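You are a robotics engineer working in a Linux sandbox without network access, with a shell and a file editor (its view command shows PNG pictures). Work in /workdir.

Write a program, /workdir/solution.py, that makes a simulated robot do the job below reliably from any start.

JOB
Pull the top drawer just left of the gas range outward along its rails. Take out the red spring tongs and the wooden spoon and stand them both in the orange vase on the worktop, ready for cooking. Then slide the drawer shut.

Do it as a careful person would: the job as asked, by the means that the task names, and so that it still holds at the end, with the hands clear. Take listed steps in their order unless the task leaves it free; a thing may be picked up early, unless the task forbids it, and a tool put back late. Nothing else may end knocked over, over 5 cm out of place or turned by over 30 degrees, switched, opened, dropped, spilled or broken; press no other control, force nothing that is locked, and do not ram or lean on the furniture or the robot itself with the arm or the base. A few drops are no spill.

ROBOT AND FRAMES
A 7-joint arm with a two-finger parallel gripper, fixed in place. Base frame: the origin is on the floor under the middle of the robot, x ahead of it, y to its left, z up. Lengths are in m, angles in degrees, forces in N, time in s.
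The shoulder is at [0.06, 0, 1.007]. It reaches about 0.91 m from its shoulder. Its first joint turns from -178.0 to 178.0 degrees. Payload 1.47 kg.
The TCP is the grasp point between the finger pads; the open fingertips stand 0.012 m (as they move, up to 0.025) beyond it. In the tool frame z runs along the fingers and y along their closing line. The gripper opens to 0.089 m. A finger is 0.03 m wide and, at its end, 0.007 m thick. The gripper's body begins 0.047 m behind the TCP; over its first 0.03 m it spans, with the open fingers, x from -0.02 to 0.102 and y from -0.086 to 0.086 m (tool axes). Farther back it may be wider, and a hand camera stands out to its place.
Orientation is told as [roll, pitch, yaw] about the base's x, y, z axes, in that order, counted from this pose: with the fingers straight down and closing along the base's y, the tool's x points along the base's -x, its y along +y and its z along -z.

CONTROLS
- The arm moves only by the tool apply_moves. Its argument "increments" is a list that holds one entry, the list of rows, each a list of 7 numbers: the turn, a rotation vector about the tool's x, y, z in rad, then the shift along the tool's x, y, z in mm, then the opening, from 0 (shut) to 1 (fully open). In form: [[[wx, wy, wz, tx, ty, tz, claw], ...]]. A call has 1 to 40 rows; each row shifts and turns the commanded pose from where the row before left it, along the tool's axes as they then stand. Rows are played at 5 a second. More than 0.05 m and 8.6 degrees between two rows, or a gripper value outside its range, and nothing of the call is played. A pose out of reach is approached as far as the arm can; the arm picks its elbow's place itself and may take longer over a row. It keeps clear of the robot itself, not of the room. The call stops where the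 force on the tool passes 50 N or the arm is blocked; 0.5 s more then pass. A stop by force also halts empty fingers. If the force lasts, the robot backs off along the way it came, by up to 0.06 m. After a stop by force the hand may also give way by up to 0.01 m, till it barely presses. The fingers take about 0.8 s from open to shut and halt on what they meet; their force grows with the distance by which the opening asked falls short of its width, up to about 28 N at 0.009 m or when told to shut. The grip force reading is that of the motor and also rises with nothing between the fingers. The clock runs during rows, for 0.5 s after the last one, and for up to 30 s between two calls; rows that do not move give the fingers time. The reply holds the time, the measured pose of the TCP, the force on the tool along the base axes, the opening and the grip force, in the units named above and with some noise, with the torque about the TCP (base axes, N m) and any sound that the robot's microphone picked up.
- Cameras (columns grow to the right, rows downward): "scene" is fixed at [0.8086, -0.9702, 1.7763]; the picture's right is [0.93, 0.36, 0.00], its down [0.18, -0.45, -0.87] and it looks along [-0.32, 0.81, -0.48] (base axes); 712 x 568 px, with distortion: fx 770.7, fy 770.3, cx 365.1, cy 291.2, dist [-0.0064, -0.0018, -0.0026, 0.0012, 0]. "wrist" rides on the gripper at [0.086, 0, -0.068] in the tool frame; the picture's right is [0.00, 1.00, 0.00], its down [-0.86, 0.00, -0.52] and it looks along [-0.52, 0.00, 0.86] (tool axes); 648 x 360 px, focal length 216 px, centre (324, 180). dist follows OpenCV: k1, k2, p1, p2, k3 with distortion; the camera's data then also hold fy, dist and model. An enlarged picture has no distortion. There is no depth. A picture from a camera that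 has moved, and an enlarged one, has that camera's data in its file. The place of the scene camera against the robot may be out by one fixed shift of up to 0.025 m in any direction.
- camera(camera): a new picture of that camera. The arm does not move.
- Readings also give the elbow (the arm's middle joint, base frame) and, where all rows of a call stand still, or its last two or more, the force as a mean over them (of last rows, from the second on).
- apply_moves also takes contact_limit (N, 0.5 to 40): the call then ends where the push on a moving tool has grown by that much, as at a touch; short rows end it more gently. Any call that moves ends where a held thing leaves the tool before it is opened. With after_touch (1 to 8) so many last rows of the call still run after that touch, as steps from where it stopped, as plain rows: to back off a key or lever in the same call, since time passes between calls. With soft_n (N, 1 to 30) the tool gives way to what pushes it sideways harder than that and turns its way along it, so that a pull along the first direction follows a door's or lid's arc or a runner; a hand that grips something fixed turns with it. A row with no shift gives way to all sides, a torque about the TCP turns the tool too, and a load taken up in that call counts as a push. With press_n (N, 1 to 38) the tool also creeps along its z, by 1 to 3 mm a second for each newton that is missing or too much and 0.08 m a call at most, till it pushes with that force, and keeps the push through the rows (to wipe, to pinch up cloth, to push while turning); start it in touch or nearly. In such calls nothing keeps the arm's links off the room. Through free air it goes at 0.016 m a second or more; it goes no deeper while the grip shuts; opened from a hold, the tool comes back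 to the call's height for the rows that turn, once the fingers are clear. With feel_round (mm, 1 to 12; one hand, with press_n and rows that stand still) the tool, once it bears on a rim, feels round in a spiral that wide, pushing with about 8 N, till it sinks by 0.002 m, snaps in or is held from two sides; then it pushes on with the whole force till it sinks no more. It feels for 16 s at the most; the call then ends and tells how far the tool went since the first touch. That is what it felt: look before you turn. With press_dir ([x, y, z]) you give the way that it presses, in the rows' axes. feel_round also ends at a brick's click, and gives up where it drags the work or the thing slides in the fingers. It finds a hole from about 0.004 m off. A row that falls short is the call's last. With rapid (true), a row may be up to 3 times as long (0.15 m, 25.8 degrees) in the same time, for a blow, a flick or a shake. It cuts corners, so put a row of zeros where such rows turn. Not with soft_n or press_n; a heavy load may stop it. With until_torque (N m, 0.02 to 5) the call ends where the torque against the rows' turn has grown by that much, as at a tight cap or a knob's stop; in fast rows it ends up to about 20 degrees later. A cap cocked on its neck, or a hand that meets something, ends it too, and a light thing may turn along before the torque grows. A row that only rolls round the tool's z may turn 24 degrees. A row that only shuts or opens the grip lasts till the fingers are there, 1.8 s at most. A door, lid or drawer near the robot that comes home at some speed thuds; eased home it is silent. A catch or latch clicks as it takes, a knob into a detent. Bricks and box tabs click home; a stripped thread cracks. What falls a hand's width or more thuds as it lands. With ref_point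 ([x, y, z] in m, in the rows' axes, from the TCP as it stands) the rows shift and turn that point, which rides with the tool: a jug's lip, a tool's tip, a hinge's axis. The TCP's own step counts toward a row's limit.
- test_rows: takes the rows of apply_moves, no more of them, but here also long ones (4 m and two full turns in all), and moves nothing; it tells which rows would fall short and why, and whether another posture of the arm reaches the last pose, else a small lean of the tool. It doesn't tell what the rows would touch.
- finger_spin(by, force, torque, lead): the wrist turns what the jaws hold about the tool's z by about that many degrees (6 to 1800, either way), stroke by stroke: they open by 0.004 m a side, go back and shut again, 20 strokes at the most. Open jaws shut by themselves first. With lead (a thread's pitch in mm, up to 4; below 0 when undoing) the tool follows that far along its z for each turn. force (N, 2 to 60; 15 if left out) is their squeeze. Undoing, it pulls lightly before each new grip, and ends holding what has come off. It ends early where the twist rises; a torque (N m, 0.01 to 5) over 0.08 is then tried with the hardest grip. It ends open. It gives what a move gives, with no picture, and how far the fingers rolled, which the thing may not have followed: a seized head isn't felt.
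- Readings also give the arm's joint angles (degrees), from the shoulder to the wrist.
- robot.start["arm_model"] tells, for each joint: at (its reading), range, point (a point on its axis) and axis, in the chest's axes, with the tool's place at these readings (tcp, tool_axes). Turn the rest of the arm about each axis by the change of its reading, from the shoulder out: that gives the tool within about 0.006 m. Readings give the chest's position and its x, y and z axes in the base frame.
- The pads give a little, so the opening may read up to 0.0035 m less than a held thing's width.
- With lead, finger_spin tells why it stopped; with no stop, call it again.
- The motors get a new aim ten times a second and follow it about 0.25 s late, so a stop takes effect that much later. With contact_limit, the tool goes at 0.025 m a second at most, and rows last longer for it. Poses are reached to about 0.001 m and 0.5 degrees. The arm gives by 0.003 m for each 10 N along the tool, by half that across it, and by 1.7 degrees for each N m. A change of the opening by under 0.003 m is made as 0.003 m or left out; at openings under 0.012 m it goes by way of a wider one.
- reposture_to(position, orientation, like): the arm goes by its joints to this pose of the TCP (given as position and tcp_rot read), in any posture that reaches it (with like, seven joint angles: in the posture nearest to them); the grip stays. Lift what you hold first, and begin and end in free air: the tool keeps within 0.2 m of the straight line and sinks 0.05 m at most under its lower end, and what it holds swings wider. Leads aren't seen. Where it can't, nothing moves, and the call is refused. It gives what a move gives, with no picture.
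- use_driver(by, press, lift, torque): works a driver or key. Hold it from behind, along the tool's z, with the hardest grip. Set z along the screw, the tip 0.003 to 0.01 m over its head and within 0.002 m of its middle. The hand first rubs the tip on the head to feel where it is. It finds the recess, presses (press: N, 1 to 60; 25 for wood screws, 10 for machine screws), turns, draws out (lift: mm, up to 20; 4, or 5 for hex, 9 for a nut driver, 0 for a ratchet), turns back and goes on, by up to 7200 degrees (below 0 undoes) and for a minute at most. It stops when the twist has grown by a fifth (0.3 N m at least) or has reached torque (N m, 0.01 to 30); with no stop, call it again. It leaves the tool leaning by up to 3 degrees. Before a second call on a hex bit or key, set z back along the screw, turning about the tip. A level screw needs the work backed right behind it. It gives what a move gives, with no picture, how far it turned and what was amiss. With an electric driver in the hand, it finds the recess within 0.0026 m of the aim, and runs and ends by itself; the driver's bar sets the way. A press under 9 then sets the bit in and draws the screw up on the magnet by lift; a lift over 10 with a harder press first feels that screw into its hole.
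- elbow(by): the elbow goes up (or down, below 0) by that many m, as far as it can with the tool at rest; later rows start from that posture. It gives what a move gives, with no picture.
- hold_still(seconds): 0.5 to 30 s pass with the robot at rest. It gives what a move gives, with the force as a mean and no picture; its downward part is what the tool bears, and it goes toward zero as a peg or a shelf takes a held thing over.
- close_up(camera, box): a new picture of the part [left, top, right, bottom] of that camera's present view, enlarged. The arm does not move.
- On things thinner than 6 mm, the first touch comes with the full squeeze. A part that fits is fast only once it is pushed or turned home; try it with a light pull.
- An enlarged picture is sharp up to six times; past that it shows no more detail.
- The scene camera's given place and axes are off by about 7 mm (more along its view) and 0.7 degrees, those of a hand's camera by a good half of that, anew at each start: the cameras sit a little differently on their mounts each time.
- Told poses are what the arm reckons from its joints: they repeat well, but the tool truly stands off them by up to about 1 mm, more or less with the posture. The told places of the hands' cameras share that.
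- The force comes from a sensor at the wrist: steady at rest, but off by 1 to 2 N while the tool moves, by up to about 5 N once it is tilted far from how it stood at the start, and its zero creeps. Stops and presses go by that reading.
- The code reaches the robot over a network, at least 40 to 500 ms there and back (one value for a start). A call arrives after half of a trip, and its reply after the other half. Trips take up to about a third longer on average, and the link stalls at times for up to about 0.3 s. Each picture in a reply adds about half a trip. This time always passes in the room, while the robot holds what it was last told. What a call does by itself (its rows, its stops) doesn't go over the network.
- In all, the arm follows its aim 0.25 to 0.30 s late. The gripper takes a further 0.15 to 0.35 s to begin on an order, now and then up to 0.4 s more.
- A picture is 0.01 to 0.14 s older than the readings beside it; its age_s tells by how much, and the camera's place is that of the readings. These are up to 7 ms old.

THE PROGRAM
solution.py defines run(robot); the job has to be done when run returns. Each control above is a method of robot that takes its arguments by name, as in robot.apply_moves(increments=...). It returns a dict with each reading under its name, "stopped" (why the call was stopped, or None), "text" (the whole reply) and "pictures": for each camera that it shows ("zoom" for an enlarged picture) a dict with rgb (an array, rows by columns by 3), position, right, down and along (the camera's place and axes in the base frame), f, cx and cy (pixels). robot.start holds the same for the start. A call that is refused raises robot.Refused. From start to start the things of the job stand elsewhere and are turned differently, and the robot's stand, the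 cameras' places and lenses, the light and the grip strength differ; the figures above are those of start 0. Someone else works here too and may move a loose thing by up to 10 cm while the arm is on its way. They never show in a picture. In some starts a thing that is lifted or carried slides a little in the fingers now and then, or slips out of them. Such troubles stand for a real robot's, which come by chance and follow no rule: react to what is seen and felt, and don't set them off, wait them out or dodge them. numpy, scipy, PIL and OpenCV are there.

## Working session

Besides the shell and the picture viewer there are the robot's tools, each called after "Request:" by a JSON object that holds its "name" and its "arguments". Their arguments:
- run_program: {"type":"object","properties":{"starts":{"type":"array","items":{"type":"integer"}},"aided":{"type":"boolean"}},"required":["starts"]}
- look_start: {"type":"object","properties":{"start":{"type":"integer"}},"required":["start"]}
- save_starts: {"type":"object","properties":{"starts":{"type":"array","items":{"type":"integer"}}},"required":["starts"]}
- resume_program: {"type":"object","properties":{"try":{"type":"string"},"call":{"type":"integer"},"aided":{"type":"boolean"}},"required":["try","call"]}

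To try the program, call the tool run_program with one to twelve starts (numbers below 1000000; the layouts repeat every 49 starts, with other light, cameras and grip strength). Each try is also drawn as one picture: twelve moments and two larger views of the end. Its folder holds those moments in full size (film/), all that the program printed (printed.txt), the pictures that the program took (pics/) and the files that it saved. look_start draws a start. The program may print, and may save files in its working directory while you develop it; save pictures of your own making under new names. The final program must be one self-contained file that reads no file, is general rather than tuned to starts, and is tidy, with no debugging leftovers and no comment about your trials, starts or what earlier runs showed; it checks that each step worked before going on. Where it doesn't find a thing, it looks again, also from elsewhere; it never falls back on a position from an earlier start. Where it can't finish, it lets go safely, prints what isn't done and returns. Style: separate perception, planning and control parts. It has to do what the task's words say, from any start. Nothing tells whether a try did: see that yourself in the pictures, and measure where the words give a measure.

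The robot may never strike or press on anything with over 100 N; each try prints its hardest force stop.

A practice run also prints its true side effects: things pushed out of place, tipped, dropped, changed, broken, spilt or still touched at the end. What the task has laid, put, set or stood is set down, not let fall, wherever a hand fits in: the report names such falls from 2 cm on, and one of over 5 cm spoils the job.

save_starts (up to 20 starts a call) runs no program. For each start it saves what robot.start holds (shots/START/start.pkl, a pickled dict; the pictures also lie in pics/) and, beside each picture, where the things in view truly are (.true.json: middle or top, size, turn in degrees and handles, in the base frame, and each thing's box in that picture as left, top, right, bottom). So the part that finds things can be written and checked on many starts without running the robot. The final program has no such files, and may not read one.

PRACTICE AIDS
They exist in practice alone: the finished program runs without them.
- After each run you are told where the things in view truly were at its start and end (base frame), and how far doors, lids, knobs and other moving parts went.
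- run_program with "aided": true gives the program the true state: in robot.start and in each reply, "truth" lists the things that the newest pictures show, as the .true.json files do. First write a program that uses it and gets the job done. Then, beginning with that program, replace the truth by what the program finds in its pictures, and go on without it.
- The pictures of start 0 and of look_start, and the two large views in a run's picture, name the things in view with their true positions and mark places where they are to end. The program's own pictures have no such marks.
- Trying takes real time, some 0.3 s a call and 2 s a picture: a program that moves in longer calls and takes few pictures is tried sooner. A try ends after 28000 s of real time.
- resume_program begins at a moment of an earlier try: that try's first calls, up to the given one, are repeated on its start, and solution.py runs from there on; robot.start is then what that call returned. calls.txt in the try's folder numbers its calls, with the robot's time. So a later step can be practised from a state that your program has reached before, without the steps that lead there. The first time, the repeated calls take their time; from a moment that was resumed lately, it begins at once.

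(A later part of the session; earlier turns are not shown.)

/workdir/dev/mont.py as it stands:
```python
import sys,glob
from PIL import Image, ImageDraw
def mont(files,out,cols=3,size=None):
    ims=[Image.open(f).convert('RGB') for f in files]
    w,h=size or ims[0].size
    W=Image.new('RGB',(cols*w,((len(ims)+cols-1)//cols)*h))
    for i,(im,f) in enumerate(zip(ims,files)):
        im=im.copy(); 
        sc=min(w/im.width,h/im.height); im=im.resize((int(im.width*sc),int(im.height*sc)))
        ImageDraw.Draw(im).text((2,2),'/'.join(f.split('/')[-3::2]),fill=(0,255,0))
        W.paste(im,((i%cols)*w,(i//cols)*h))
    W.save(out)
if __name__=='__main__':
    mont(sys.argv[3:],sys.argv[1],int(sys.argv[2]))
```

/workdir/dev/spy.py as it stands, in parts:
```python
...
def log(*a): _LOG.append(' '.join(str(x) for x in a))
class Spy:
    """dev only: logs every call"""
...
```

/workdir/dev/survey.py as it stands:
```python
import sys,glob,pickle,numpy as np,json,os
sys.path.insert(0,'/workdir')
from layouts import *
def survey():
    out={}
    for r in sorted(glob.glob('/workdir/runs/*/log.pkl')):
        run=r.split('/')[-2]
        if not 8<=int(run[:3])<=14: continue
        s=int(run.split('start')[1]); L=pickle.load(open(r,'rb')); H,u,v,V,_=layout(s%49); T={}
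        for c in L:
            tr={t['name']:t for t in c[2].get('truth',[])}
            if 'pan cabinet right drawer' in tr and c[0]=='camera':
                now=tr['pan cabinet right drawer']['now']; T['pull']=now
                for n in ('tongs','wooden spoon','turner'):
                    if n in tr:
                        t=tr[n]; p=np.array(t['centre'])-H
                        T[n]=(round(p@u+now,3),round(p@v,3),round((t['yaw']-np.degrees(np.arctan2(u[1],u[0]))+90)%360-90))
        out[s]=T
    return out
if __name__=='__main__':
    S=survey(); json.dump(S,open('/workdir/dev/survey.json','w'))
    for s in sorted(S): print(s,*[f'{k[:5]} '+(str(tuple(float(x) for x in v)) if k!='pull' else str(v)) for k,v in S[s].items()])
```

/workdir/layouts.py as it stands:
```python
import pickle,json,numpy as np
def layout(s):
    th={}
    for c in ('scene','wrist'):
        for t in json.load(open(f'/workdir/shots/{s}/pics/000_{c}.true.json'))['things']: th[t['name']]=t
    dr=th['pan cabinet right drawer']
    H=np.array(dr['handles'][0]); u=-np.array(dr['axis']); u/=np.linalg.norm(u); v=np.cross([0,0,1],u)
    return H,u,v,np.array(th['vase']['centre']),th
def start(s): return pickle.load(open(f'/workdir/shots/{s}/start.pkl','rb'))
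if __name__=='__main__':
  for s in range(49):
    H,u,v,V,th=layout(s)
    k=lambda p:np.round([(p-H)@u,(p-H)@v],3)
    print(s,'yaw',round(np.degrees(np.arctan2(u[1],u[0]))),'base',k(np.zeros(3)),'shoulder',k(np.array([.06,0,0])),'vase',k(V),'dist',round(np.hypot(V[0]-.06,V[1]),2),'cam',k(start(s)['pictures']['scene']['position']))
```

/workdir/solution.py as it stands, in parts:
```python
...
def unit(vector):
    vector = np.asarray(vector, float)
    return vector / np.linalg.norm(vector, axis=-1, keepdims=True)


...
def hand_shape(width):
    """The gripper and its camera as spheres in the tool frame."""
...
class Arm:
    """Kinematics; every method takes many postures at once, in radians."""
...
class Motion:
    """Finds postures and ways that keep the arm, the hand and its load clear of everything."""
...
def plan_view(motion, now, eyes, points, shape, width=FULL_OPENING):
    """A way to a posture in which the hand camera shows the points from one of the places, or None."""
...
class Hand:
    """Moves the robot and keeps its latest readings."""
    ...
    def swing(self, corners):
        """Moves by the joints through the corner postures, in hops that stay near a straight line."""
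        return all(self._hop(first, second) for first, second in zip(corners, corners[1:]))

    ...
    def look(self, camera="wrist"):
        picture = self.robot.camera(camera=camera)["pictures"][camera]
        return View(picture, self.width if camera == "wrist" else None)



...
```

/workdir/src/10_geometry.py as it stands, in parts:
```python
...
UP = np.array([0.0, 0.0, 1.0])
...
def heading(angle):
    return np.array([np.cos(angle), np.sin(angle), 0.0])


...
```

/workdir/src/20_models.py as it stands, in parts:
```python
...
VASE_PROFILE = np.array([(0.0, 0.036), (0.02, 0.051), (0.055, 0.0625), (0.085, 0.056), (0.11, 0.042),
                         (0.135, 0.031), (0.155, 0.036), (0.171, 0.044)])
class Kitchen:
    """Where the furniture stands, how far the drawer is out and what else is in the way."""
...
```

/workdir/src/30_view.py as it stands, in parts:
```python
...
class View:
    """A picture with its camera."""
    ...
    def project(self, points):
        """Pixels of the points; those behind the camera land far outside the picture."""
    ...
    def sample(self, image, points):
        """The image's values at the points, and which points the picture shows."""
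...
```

View /tmp/v/a.png

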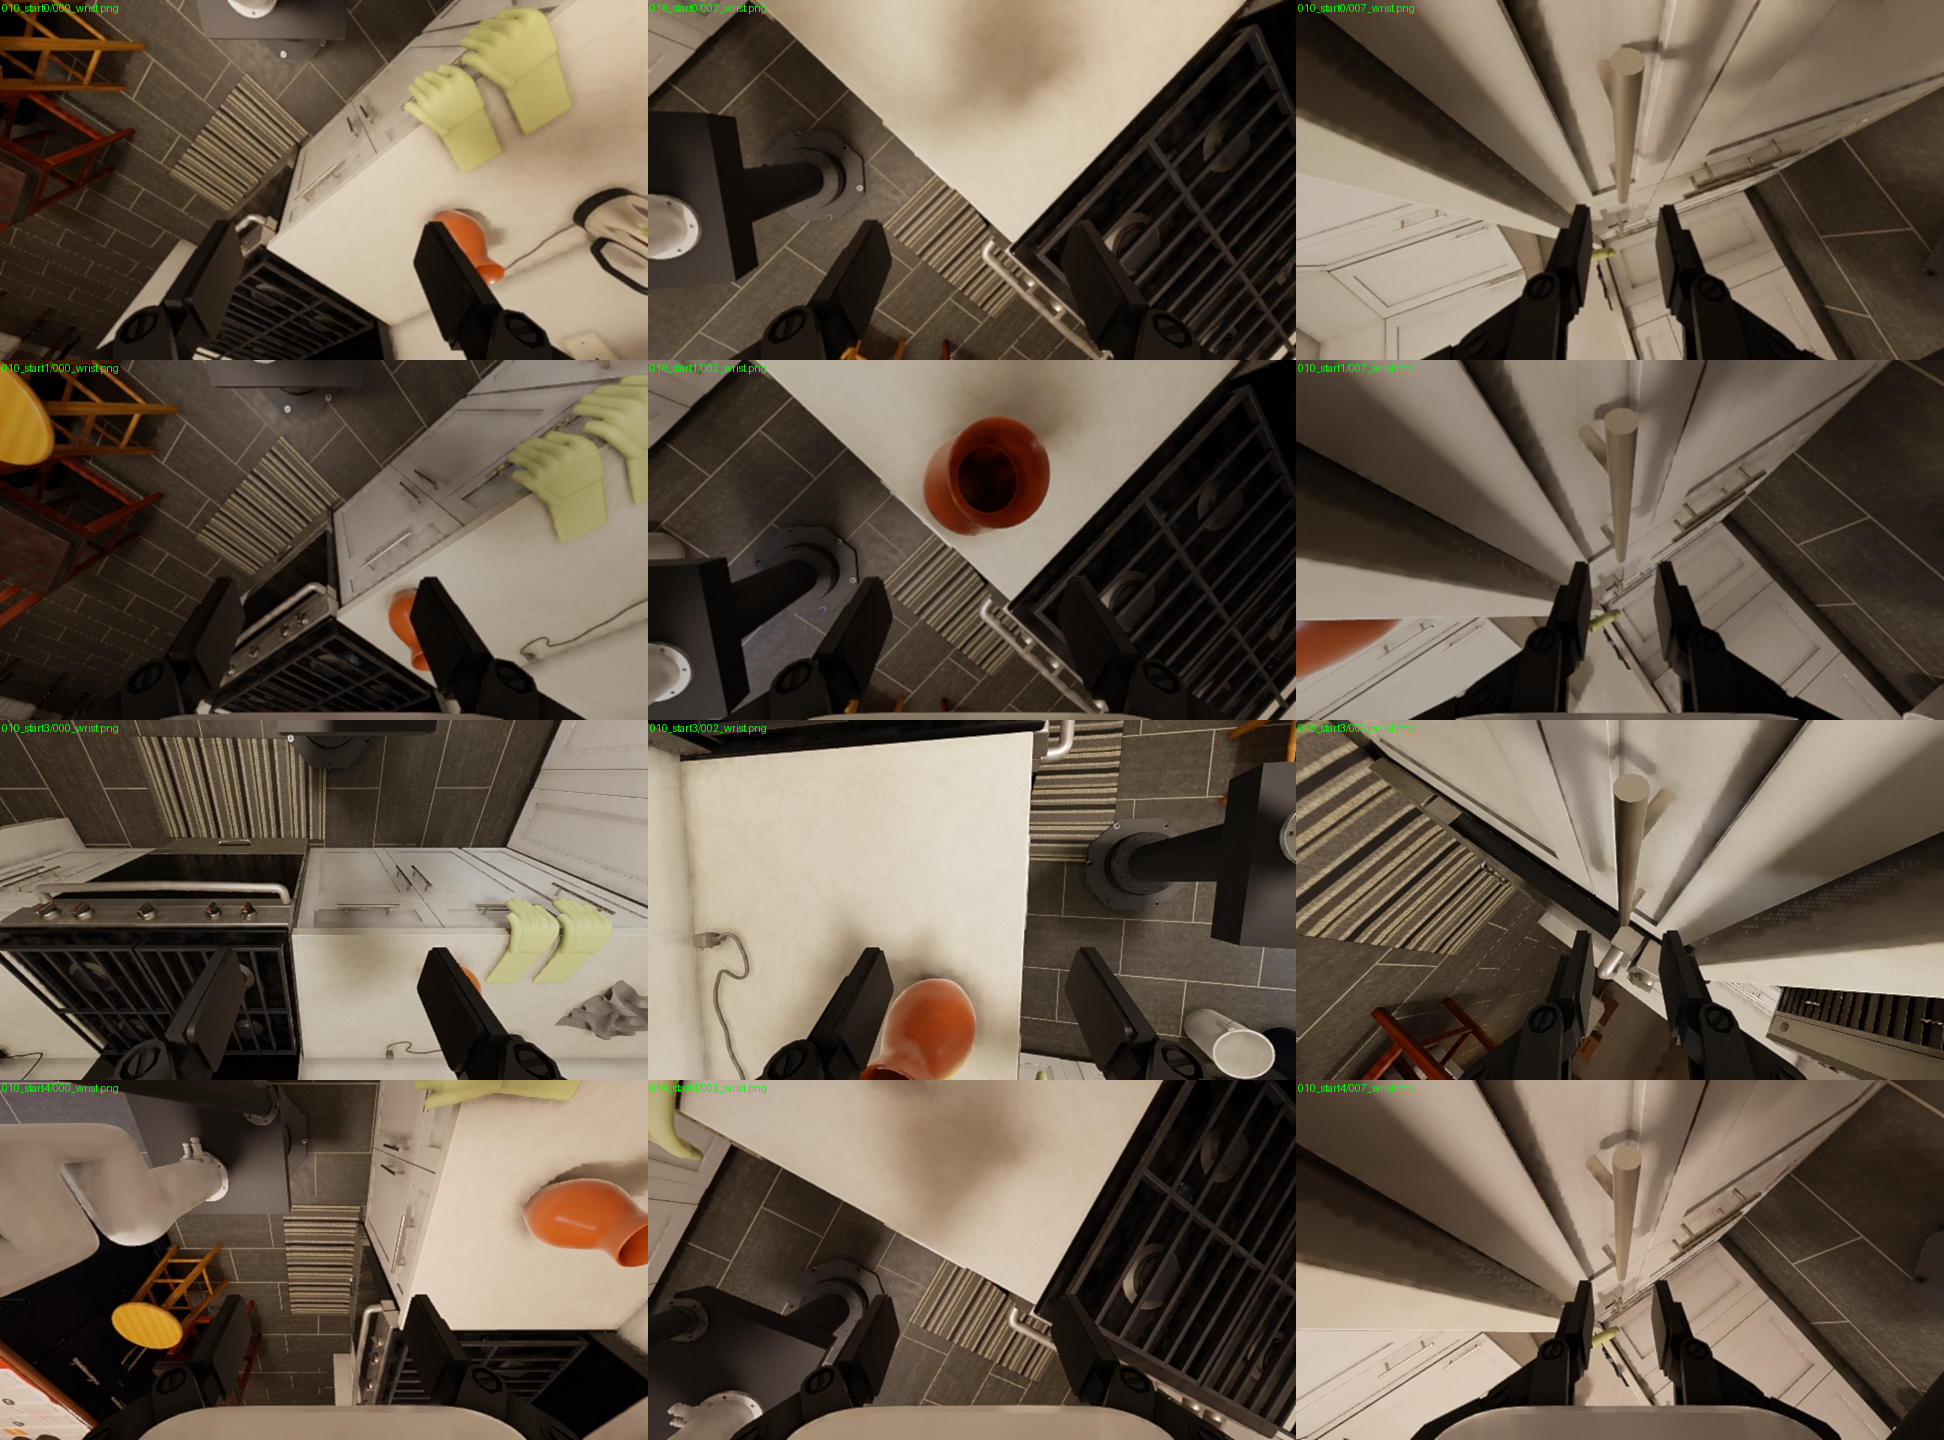

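```bash
cd /workdir && python dev/mont.py /tmp/v/a.png 3 $(for s in 0 1 3 4 17 26; do ls runs/010_start$s/pics/*wrist.png | tail -2; done) && python dev/survey.py
```

```text
0 pull 0.361 tongs (0.331, -0.111, 183.0) woode (0.262, -0.02, 0.0) turne (0.262, 0.071, 0.0)
1 pull 0.3853 tongs (0.332, -0.12, 187.0) woode (0.23, 0.02, 0.0) turne (0.23, 0.11, 0.0)
3 pull 0.3881 tongs (0.368, -0.101, 190.0) woode (0.311, 0.01, 175.0) turne (0.316, 0.111, 0.0)
4 pull 0.3396 tongs (0.242, -0.074, 0.0) woode (0.236, 0.021, 0.0) turne (0.236, 0.111, 0.0)
13 pull 0.1569 tongs (0.361, -0.075, 0.0) woode (0.355, 0.02, 0.0) turne (0.355, 0.11, 0.0)
14 pull 0.2568 tongs (0.301, -0.085, 172.0) woode (0.289, 0.02, 0.0) turne (0.289, 0.11, 0.0)
17 pull 0.2714 tongs (0.247, -0.152, 176.0) woode (0.252, 0.003, 191.0) turne (0.296, 0.111, 0.0)
18 pull 0.2599 tongs (0.278, -0.087, 179.0) woode (0.262, -0.021, 0.0) turne (0.262, 0.069, 0.0)
20 pull 0.265 tongs (0.291, -0.118, 1.0) woode (0.232, -0.026, 186.0) turne (0.262, 0.069, 0.0)
24 pull 0.2893 tongs (0.35, -0.095, 163.0) woode (0.279, 0.026, 3.0) turne (0.331, 0.11, 0.0)
25 pull 0.2917 tongs (0.269, -0.109, 0.0) woode (0.263, -0.013, 0.0) turne (0.262, 0.076, 0.0)
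26 pull 0.2488 tongs (0.293, -0.074, 13.0) woode (0.351, 0.02, 0.0) turne (0.351, 0.11, 0.0)
34 pull 0.296 tongs (0.264, -0.122, 8.0) woode (0.336, 0.021, 0.0) turne (0.336, 0.111, 0.0)
41 pull 0.2495 tongs (0.236, -0.118, 177.0) woode (0.262, -0.02, 0.0) turne (0.262, 0.07, 0.0)
44 pull 0.2028 tongs (0.247, -0.143, 167.0) woode (0.258, 0.01, 1.0) turne (0.233, 0.11, 0.0)
45 pull 0.3891 tongs (0.376, -0.058, 2.0) woode (0.245, 0.021, 0.0) turne (0.245, 0.111, 0.0)
```

View /tmp/v/a.png

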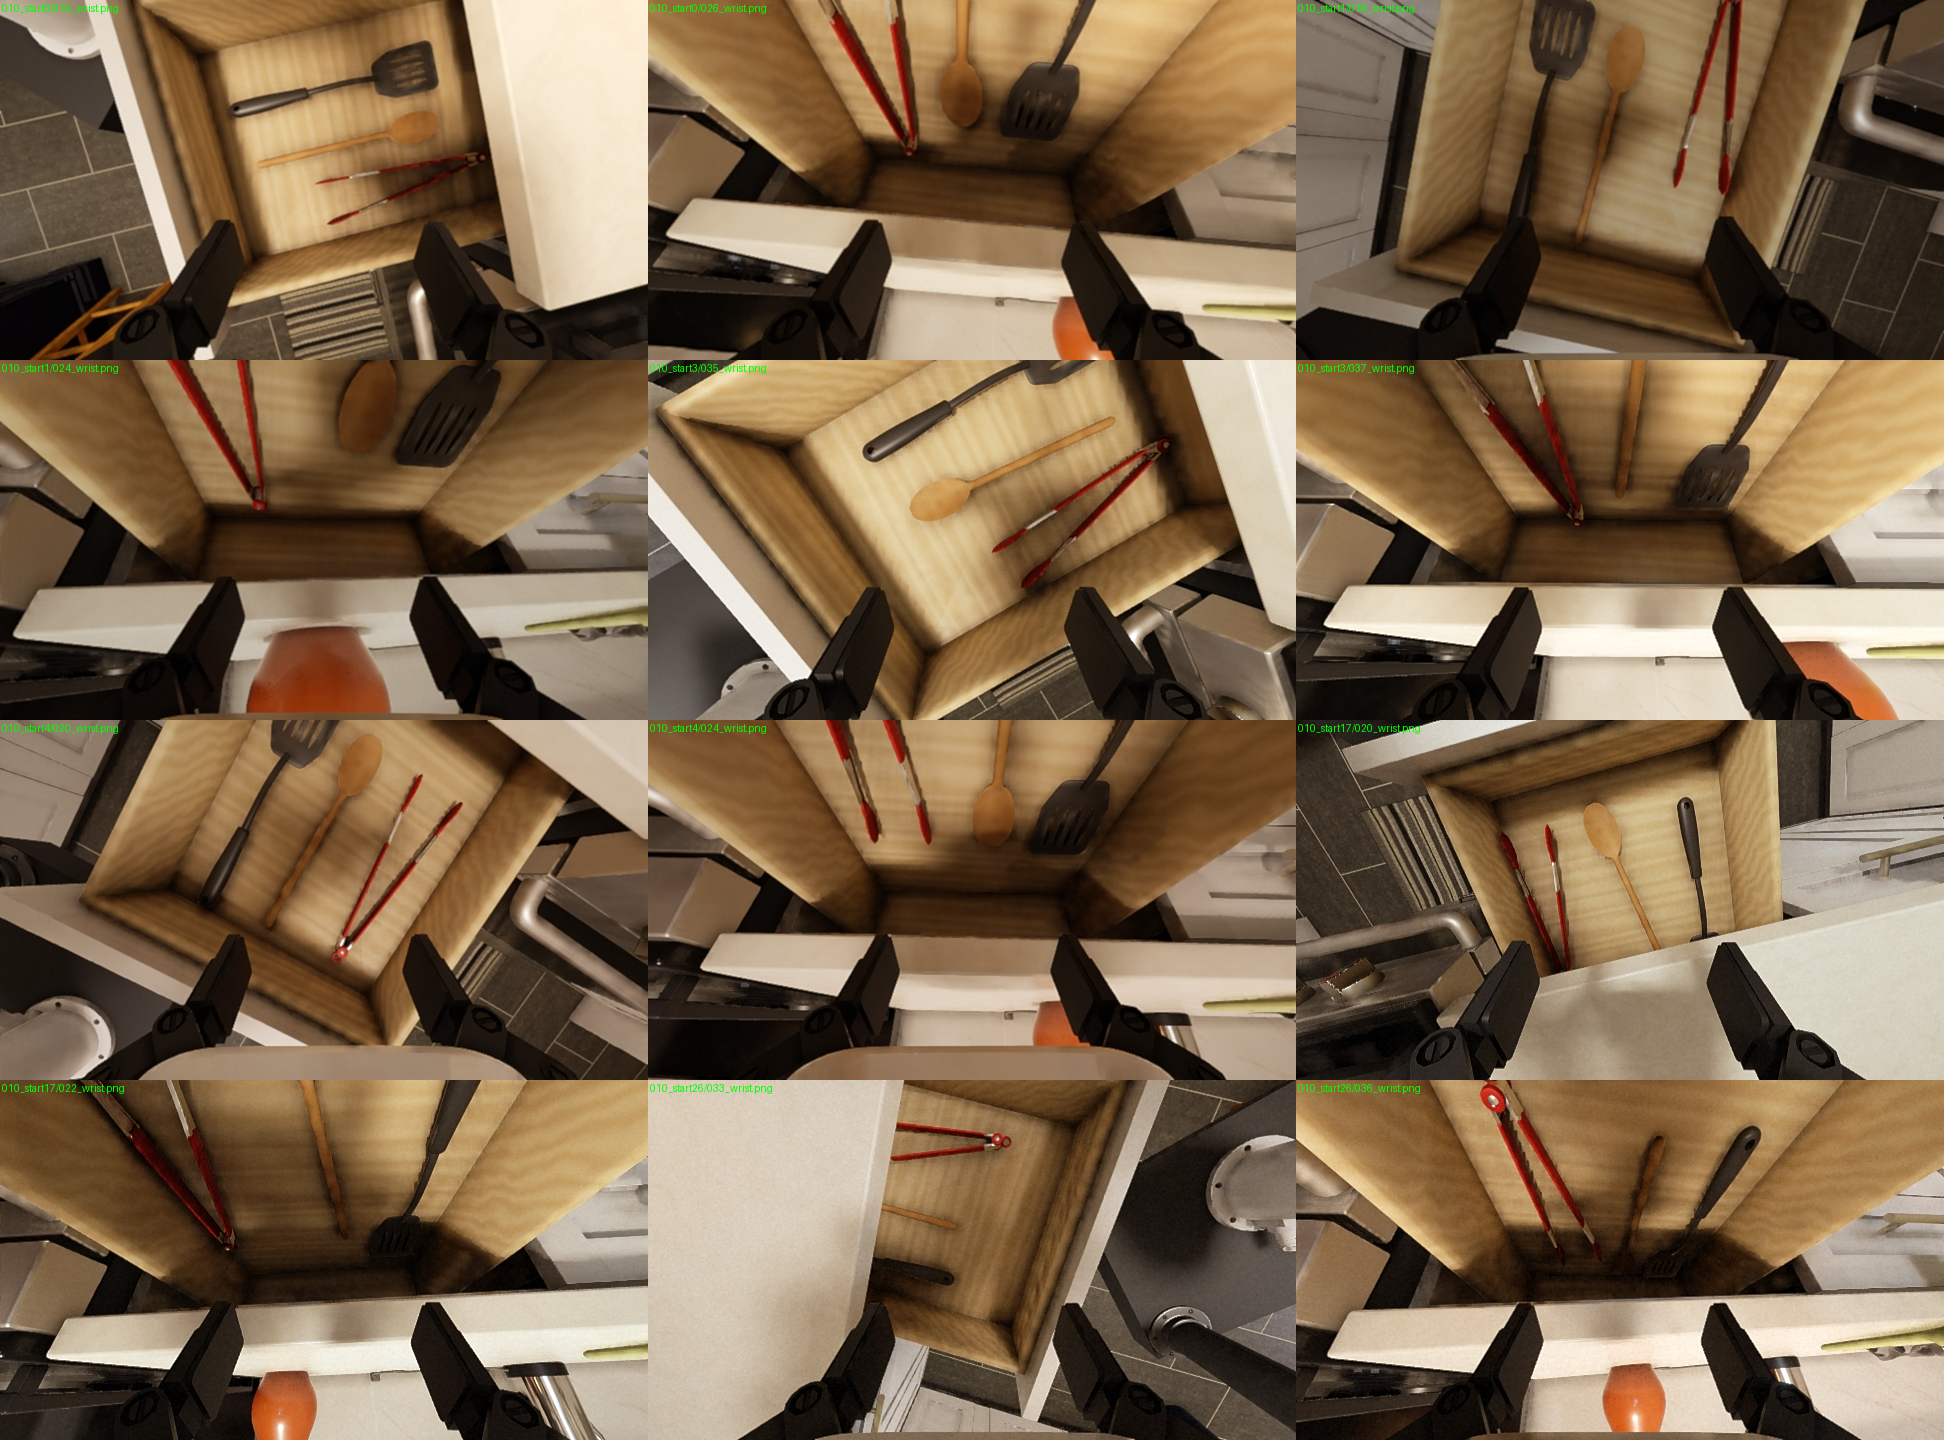

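```bash
cd /workdir && cat > dev/lib.py <<'EOF'
import sys,glob,pickle,os,json
sys.path.insert(0,'/workdir')
_src=''.join(open(f).read() for f in sorted(glob.glob('/workdir/src/*.py')))
exec(compile(_src,'/tmp/all.py','exec'))
open('/tmp/all.py','w').write(_src)
from layouts import layout, start as start_of
def true_kitchen(s):
    H,u,v,V,_=layout(s%49); k=Kitchen(H,np.arctan2(u[1],u[0])); k.vase=V; return k
def pics(run):
    L=pickle.load(open(f'/workdir/runs/{run}/log.pkl','rb')); T={}; out=[]
    for n,(c,kw,rep) in enumerate(L):
        for t in rep.get('truth',[]) or []: T[t['name']]=t
        for name,p in (rep.get('pictures') or {}).items():
            out.append((n,name,p,rep,dict(T)))
    return out
def save(name,im): cv2.imwrite(name,np.ascontiguousarray(im[...,::-1]) if im.ndim==3 else im)
EOF
cat > /tmp/r.py <<'EOF'
exec(open('/workdir/dev/lib.py').read())
rows=[]
for s in (0,1,3,4,45):
    P=[p for p in pics(f'010_start{s}') if p[1]=='wrist']; n,_,p,rep,T=P[-2]; v=View(p)
    row=[]
    for nm,z in (('tongs',.747),('wooden spoon',.740),('turner',.742)):
        t=T[nm]; c=np.array(t['centre']); a=np.radians(t['yaw']); 
        if s==0: print(t)
        X,Y=np.meshgrid(np.arange(-.17,.17,.0005),np.arange(.06,-.06,-.0005))
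        pts=c+X[...,None]*heading(a)+Y[...,None]*heading(a+np.pi/2); pts[...,2]=z
        im,ok=v.sample(v.rgb.astype(float),pts); im=im.astype(np.uint8)
        for x in range(40,680,100): im[::4,x]=(0,255,0)
        for y in (20,70,120,170,220): im[y,::8]=(0,255,0)
        row.append(im)
    rows.append(np.hstack(row))
save('/tmp/v/a.png',np.vstack(rows))
EOF
OMP_NUM_THREADS=1 python /tmp/r.py
```

```text
{'name': 'tongs', 'centre': [0.611, 0.035, 0.747], 'size': [0.269, 0.045, 0.03], 'yaw': -132.0, 'tilt': 0, 'foot_top_z': [0.732, 0.762], 'handles': [[0.622, 0.068, 0.747]]}
{'name': 'wooden spoon', 'centre': [0.498, 0.051, 0.74], 'size': [0.299, 0.048, 0.016], 'yaw': 45.0, 'tilt': 0, 'foot_top_z': [0.732, 0.748], 'handles': [[0.455, 0.009, 0.739]]}
{'name': 'turner', 'centre': [0.434, 0.115, 0.742], 'size': [0.327, 0.077, 0.019], 'yaw': 45.0, 'tilt': 0, 'foot_top_z': [0.732, 0.752], 'handles': [[0.36, 0.04, 0.742]]}
```

View /tmp/v/a.png

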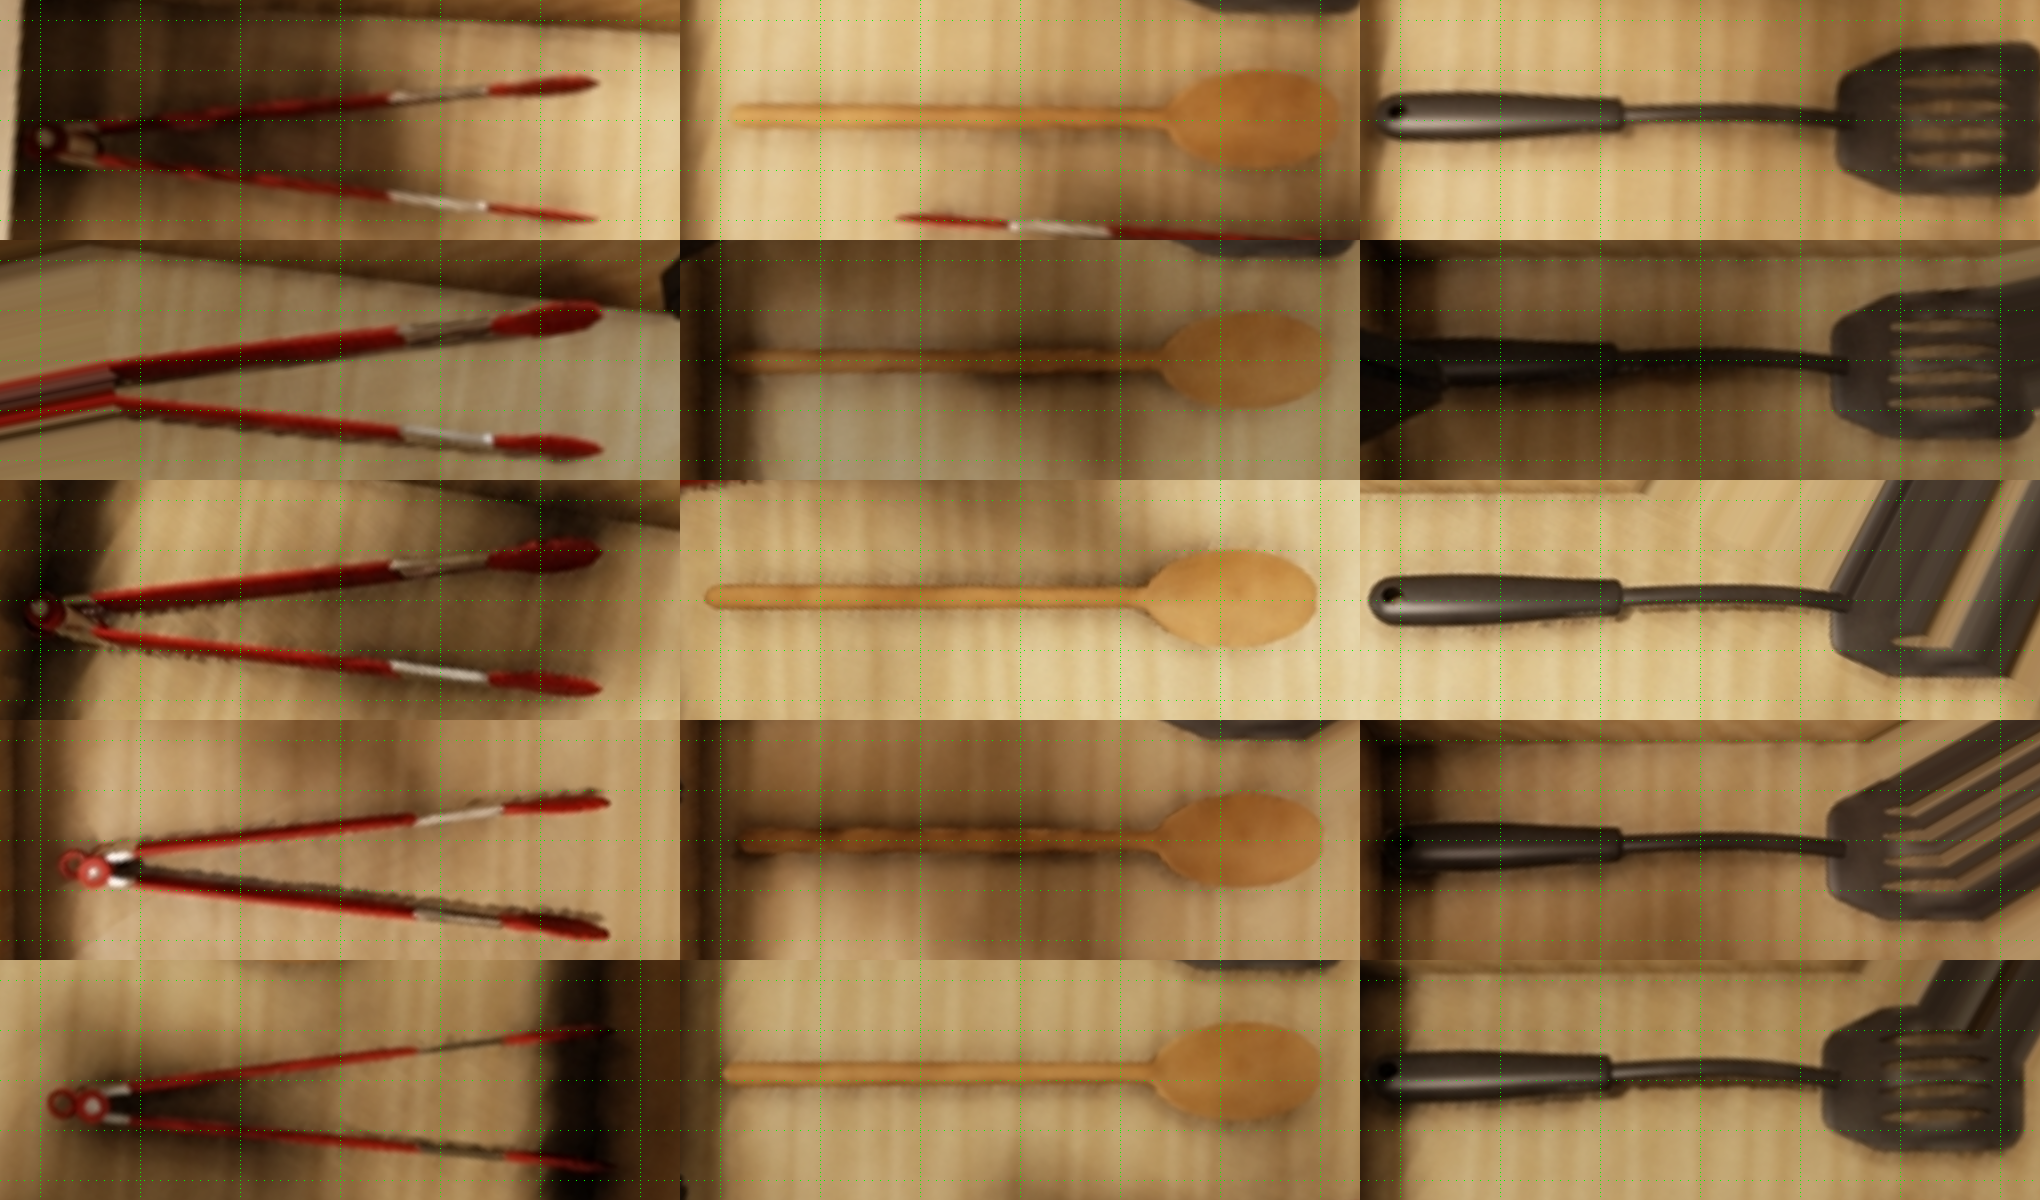

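```bash
cd /workdir && cat > /tmp/r.py <<'EOF'
exec(open('/workdir/dev/lib.py').read())
# carve the vase's profile from many silhouettes
from collections import defaultdict
ims=[]
cands=[]
for run in sorted(os.listdir('runs')):
    if not os.path.exists(f'runs/{run}/log.pkl'): continue
    for n,name,p,rep,T in pics(run):
        if name!='wrist' or 'vase' not in T: continue
        v=View(p,rep['grip_width']); V=np.array(T['vase']['centre'])
        pts=np.array([V+[x,y,z] for x in(-.05,.05) for y in(-.05,.05) for z in(-.08,.085)])
        _,ok=v.sample(v.rgb.astype(float),pts)
        d=V-v.camera.p
        if ok.all(): cands.append((np.linalg.norm(d),run,n,v,V,np.degrees(np.arctan2(-d[2],np.hypot(*d[:2])))))
cands.sort(key=lambda c:c[0])
for c in cands[:20]: print(round(c[0],2),c[1],c[2],round(c[5]))
tiles=[]
for d,run,n,v,V,el in cands[:8]:
    c=v.project(V); r=int(.11/d*216*1.2); S=480/(2*r)
    M=np.array([[S,0,240-S*c[0]],[0,S,240-S*c[1]]]); im=cv2.warpAffine(v.rgb,M,(480,480),flags=cv2.INTER_CUBIC)
    im=(255*(im/255.)**.6).astype(np.uint8)
    for h,rad in list(VASE_PROFILE[[0,2,7]])+[(.135,.0275)]:
        a=np.linspace(0,2*np.pi,48); P=np.column_stack([V[0]+rad*np.cos(a),V[1]+rad*np.sin(a),np.full(48,.914+h)])
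        for x,y in v.project(P)@M[:,:2].T+M[:,2]: cv2.circle(im,(int(x),int(y)),1,(0,255,0) if h!=.135 else (0,200,255),-1)
    tiles.append(im)
save('/tmp/v/a.png',np.vstack([np.hstack(tiles[:4]),np.hstack(tiles[4:8])]))
EOF
OMP_NUM_THREADS=1 python /tmp/r.py
```

```text
Traceback (most recent call last):
  File "/tmp/r.py", line 8, in <module>
    for n,name,p,rep,T in pics(run):
                          ~~~~^^^^^
  File "<string>", line 11, in pics
ValueError: not enough values to unpack (expected 3, got 2)
```

View /tmp/v/a.png

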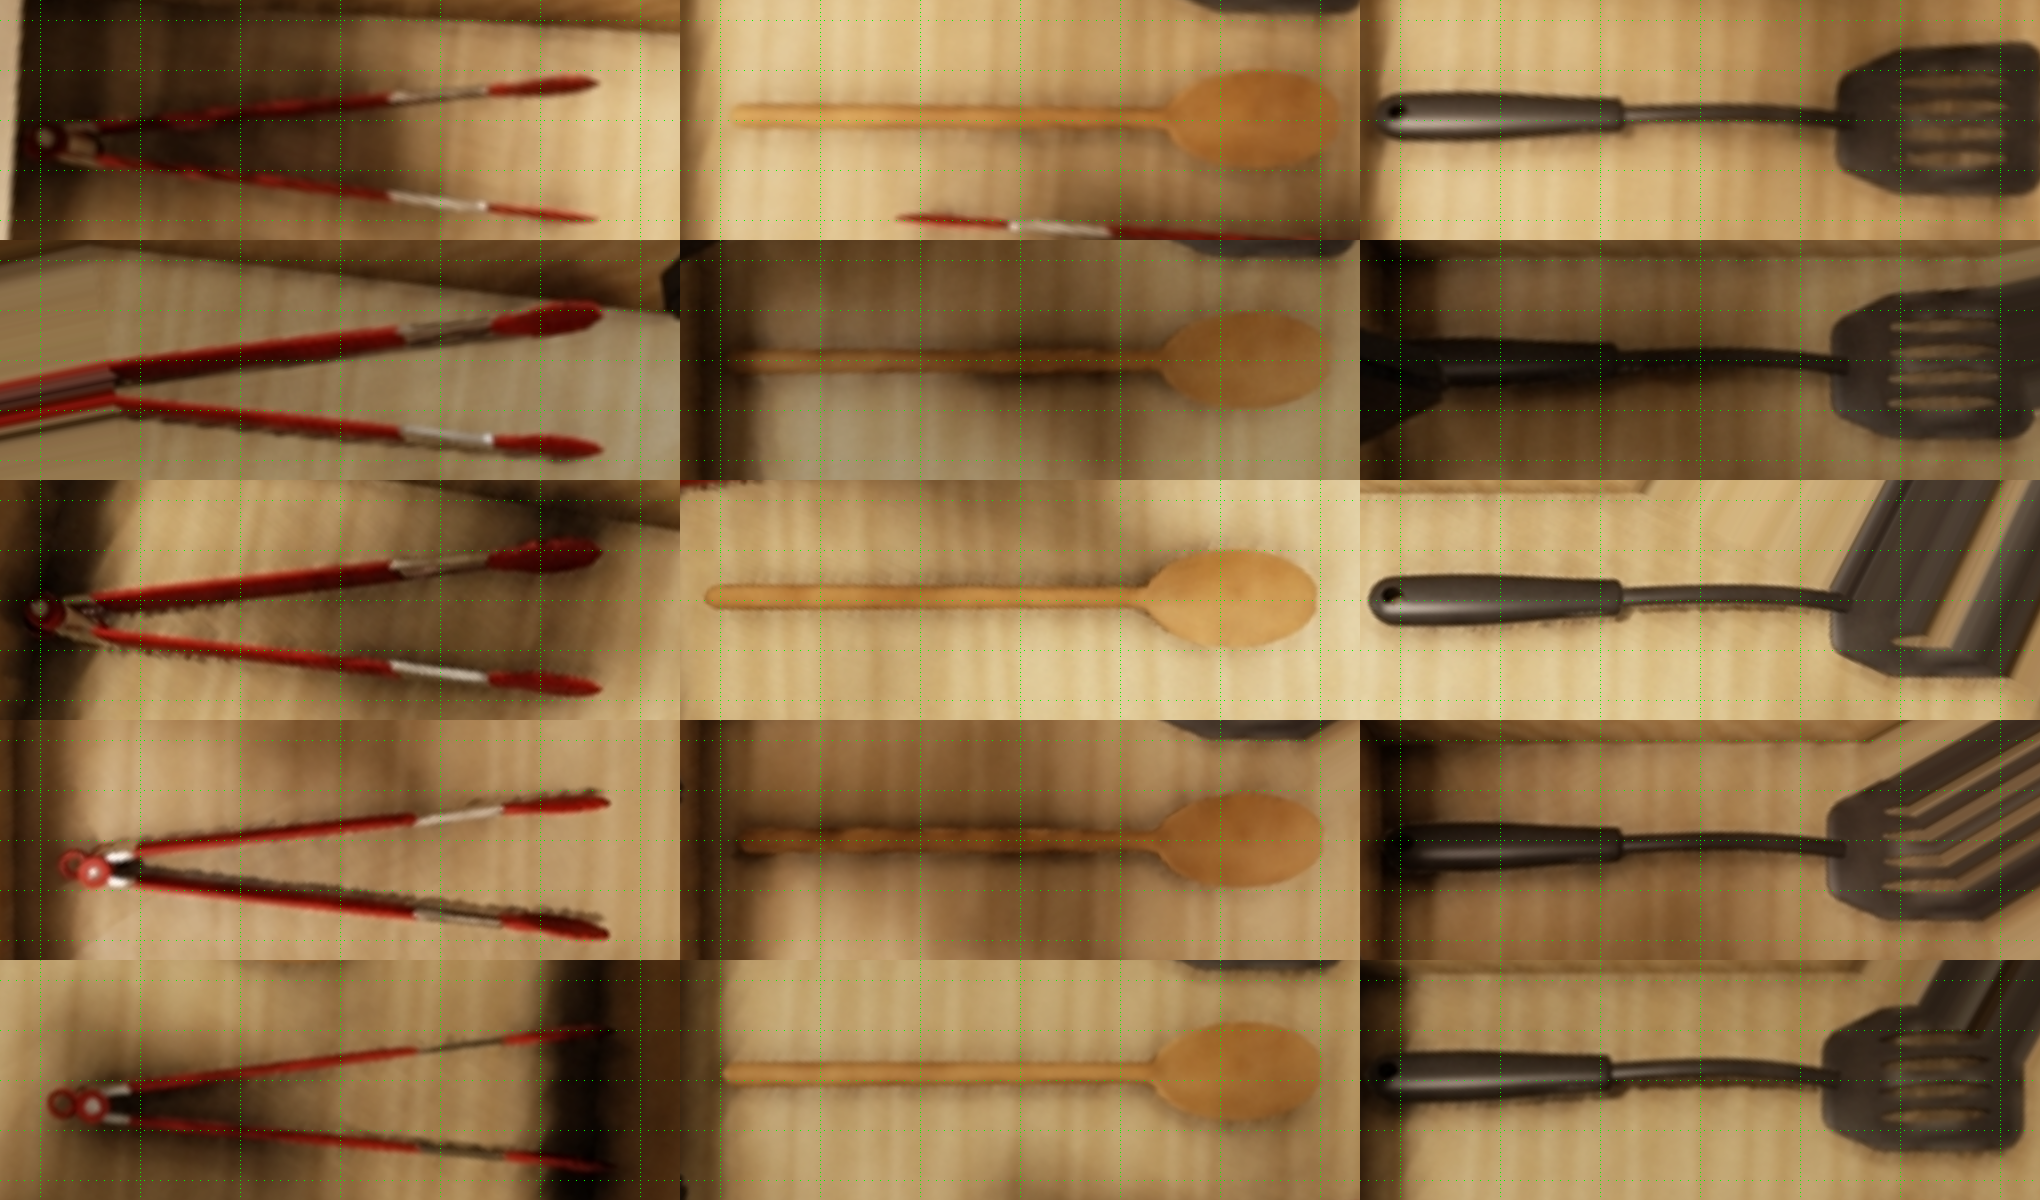

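```bash
cd /workdir && sed -i "s|if not os.path.exists(f'runs/{run}/log.pkl'): continue|if int(run[:3])<8: continue|" /tmp/r.py && OMP_NUM_THREADS=1 python /tmp/r.py
```

```text
Traceback (most recent call last):
  File "/tmp/r.py", line 10, in <module>
    v=View(p,rep['grip_width']); V=np.array(T['vase']['centre'])
             ~~~^^^^^^^^^^^^^^
KeyError: 'grip_width'
```

```bash
cd /workdir && python - <<'EOF'
s=open('dev/lib.py').read()
s=s.replace("T={}; out=[]","T={}; out=[]; last={}").replace("        for name,p in","        last={**last,**rep}\n        for name,p in").replace("(n,name,p,rep,dict(T))","(n,name,p,last,dict(T))")
open('dev/lib.py','w').write(s)
EOF
OMP_NUM_THREADS=1 python /tmp/r.py; python -c "
import pickle
L=pickle.load(open('/workdir/runs/010_start0/log.pkl','rb'))
print({k:(v if k not in('pictures','truth') else '..') for k,v in L[2][2].items()}); print({k:v for k,v in L[2][2]['pictures']['wrist'].items() if k!='rgb'})"
```

```text
0.26 010_start1 2 77
0.46 010_start4 6 -22
0.48 010_start34 8 -24
0.53 010_start17 7 -17
0.55 010_start0 6 -20
0.55 010_start20 6 -19
0.56 009_start14 7 -17
0.57 009_start13 6 -13
0.71 009_start26 0 33
0.71 010_start26 0 33
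{'stopped': None, 'text': 'taken', 'taken': '', 'truth': '..', 'pictures': '..'}
{'position': array([0.5747, 0.1575, 1.2502]), 'right': array([ 9.809e-01, -6.000e-04,  1.941e-01]), 'down': array([-0.0306, -0.988 ,  0.1512]), 'along': array([ 0.1917, -0.1543, -0.9692]), 'f': 216.0, 'cx': 324.0, 'cy': 180.0, 'age_s': 0.072}
```

View /tmp/v/a.png

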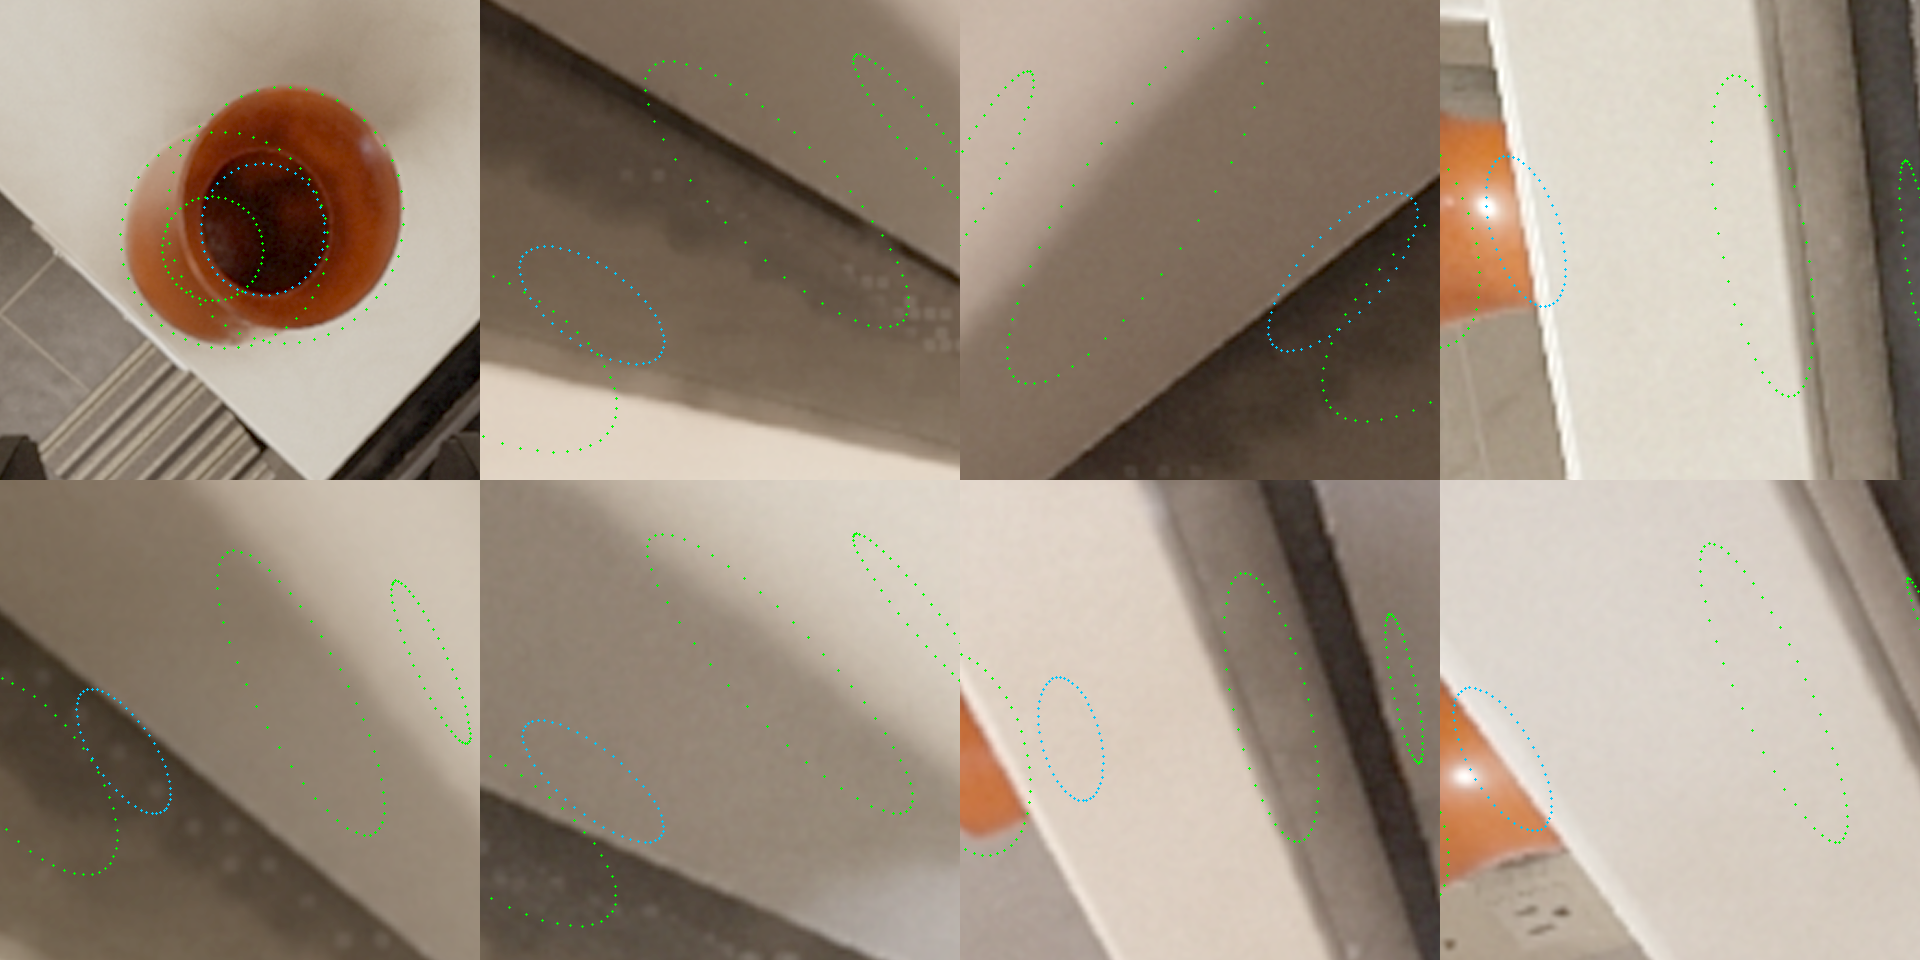

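```bash
cd /workdir && cat > build.sh <<'EOF'
#!/bin/bash
# usage: build.sh [dev files...]  -> solution.py
cd /workdir; cat src/*.py "$@" > solution.py; python -c "import ast;ast.parse(open('solution.py').read())"; wc -l solution.py
EOF
chmod +x build.sh; cat > dev/p6.py <<'EOF'
def view(hand,m,eyes,pts,tag):
    way=plan_view(m,hand.q,eyes,np.array(pts),hand_shape(.089))
    if way and hand.swing(way): log('TAG',tag); hand.look()
    else: print('noview',tag)
def run(robot):
    robot=Spy(robot)
    try:
        arm=Arm(robot.start); hand=Hand(robot,arm)
        dr=robot.truth['pan cabinet right drawer']; H=np.array(dr['handles'][0]); u=-unit(dr['axis'])
        k=Kitchen(H,np.arctan2(u[1],u[0])); V=k.vase=np.array(robot.truth['vase']['centre']); m=Motion(arm,k)
        sv=View(robot.start['pictures']['scene']); c=sv.project(V)
        robot.close_up(camera='scene',box=[int(c[0]-70),int(c[1]-70),int(c[0]+70),int(c[1]+70)])
        d=unit([V[0]-.06,V[1],0]); pts=[V+[x,y,z] for x in(-.05,.05) for y in(-.05,.05) for z in(-.08,.085)]
        view(hand,m,[V-.22*d+[0,0,.03]],pts,'side')
        robot.close_up(camera='wrist',box=[174,0,474,300])
        view(hand,m,[V+[0,0,.25]],pts,'top')
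        r=robot.close_up(camera='wrist',box=[174,0,474,300]); print({k:v for k,v in r['pictures']['zoom'].items() if k!='rgb'},r['pictures']['zoom']['rgb'].shape)
    finally: robot.save()
EOF
./build.sh dev/spy.py dev/p6.py
```

```text
772 solution.py
```

Request:
{"name": "run_program", "arguments": {"starts": [1], "aided": true}}

```text
start 1: the program ran to its end; ended at 8 s after 9 calls; force stops 0; side effects: none; picture: runs/011_start1/film.png
truly, at the start (base frame, m): pan cabinet right drawer middle [0.746, 0.469, 0.77], slid to 0.0 (shut 0.0, open 0.4); vase middle [0.665, 0.354, 1.0], turned 62.0 degrees
truly, at the end (base frame, m): pan cabinet right drawer middle [0.746, 0.469, 0.77], slid to 0.0 (shut 0.0, open 0.4); vase middle [0.665, 0.354, 1.0], turned 62.0 degrees; left front burner knob middle [0.802, 0.054, 0.866], turned to 0.0 degrees (shut 0.0, open 180.0); extra large burner cap middle [0.988, 0.144, 0.931], turned -45.0 degrees
truly, parts that move: pan cabinet right drawer slides from 0 (shut) to 400 (open) mm: 0 at the start, 0 to 0 on the way, 0 at the end; left front burner knob turns from 0 (shut) to 180 (open) degrees: 0 at the start, 0 to 0 on the way, 0 at the end
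{'position': array([0.6647, 0.3536, 1.2509]), 'right': array([ 0.8723, -0.4889,  0.0022]), 'down': array([-0.48  , -0.8554,  0.195 ]), 'along': array([-0.0934, -0.1712, -0.9808]), 'f': 259.2, 'cx': 324.0, 'cy': 216.0, 'age_s': 0.043} (360, 648, 3)
```

```bash
cd /workdir && cat > /tmp/r.py <<'EOF'
exec(open('/workdir/dev/lib.py').read())
P=pics('011_start1'); tiles=[]
for n,name,p,rep,T in P[2:]:
    v=View(p); V=np.array(T['vase']['centre']); d=V-v.camera.p; el=np.degrees(np.arctan2(-d[2],np.hypot(*d[:2]))); print(n,name,p['rgb'].shape,round(el),p['f'])
    if el<60:
        side=unit(np.cross(d,UP)); X,Z=np.meshgrid(np.arange(-.08,.08,.00033),np.arange(.2,-.02,-.00033))
        pts=V*[1,1,0]+X[...,None]*side+(.914+Z[...,None])*UP
    else:
        X,Z=np.meshgrid(np.arange(-.08,.08,.00033),np.arange(.11,-.11,-.00033)); pts=V*[1,1,0]+X[...,None]*[1,0,0]+Z[...,None]*[0,1,0]+UP*(.914+.14)
    im=v.sample(v.rgb.astype(float),pts)[0]; im=(255*(im/255)**.7).astype(np.uint8)
    im[::4,::30]=(0,255,0); im[::30,::4]=(0,255,0)
    tiles.append(im[:666])
save('/tmp/v/a.png',np.hstack([tiles[i] for i in (0,1,3)]))
EOF
OMP_NUM_THREADS=1 python /tmp/r.py
```

```text
1 zoom (571, 712, 3) 51 3131.8
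4 wrist (360, 648, 3) 8 216.0
5 zoom (360, 648, 3) 8 259.2
8 wrist (360, 648, 3) 90 216.0
9 zoom (360, 648, 3) 90 259.2
```

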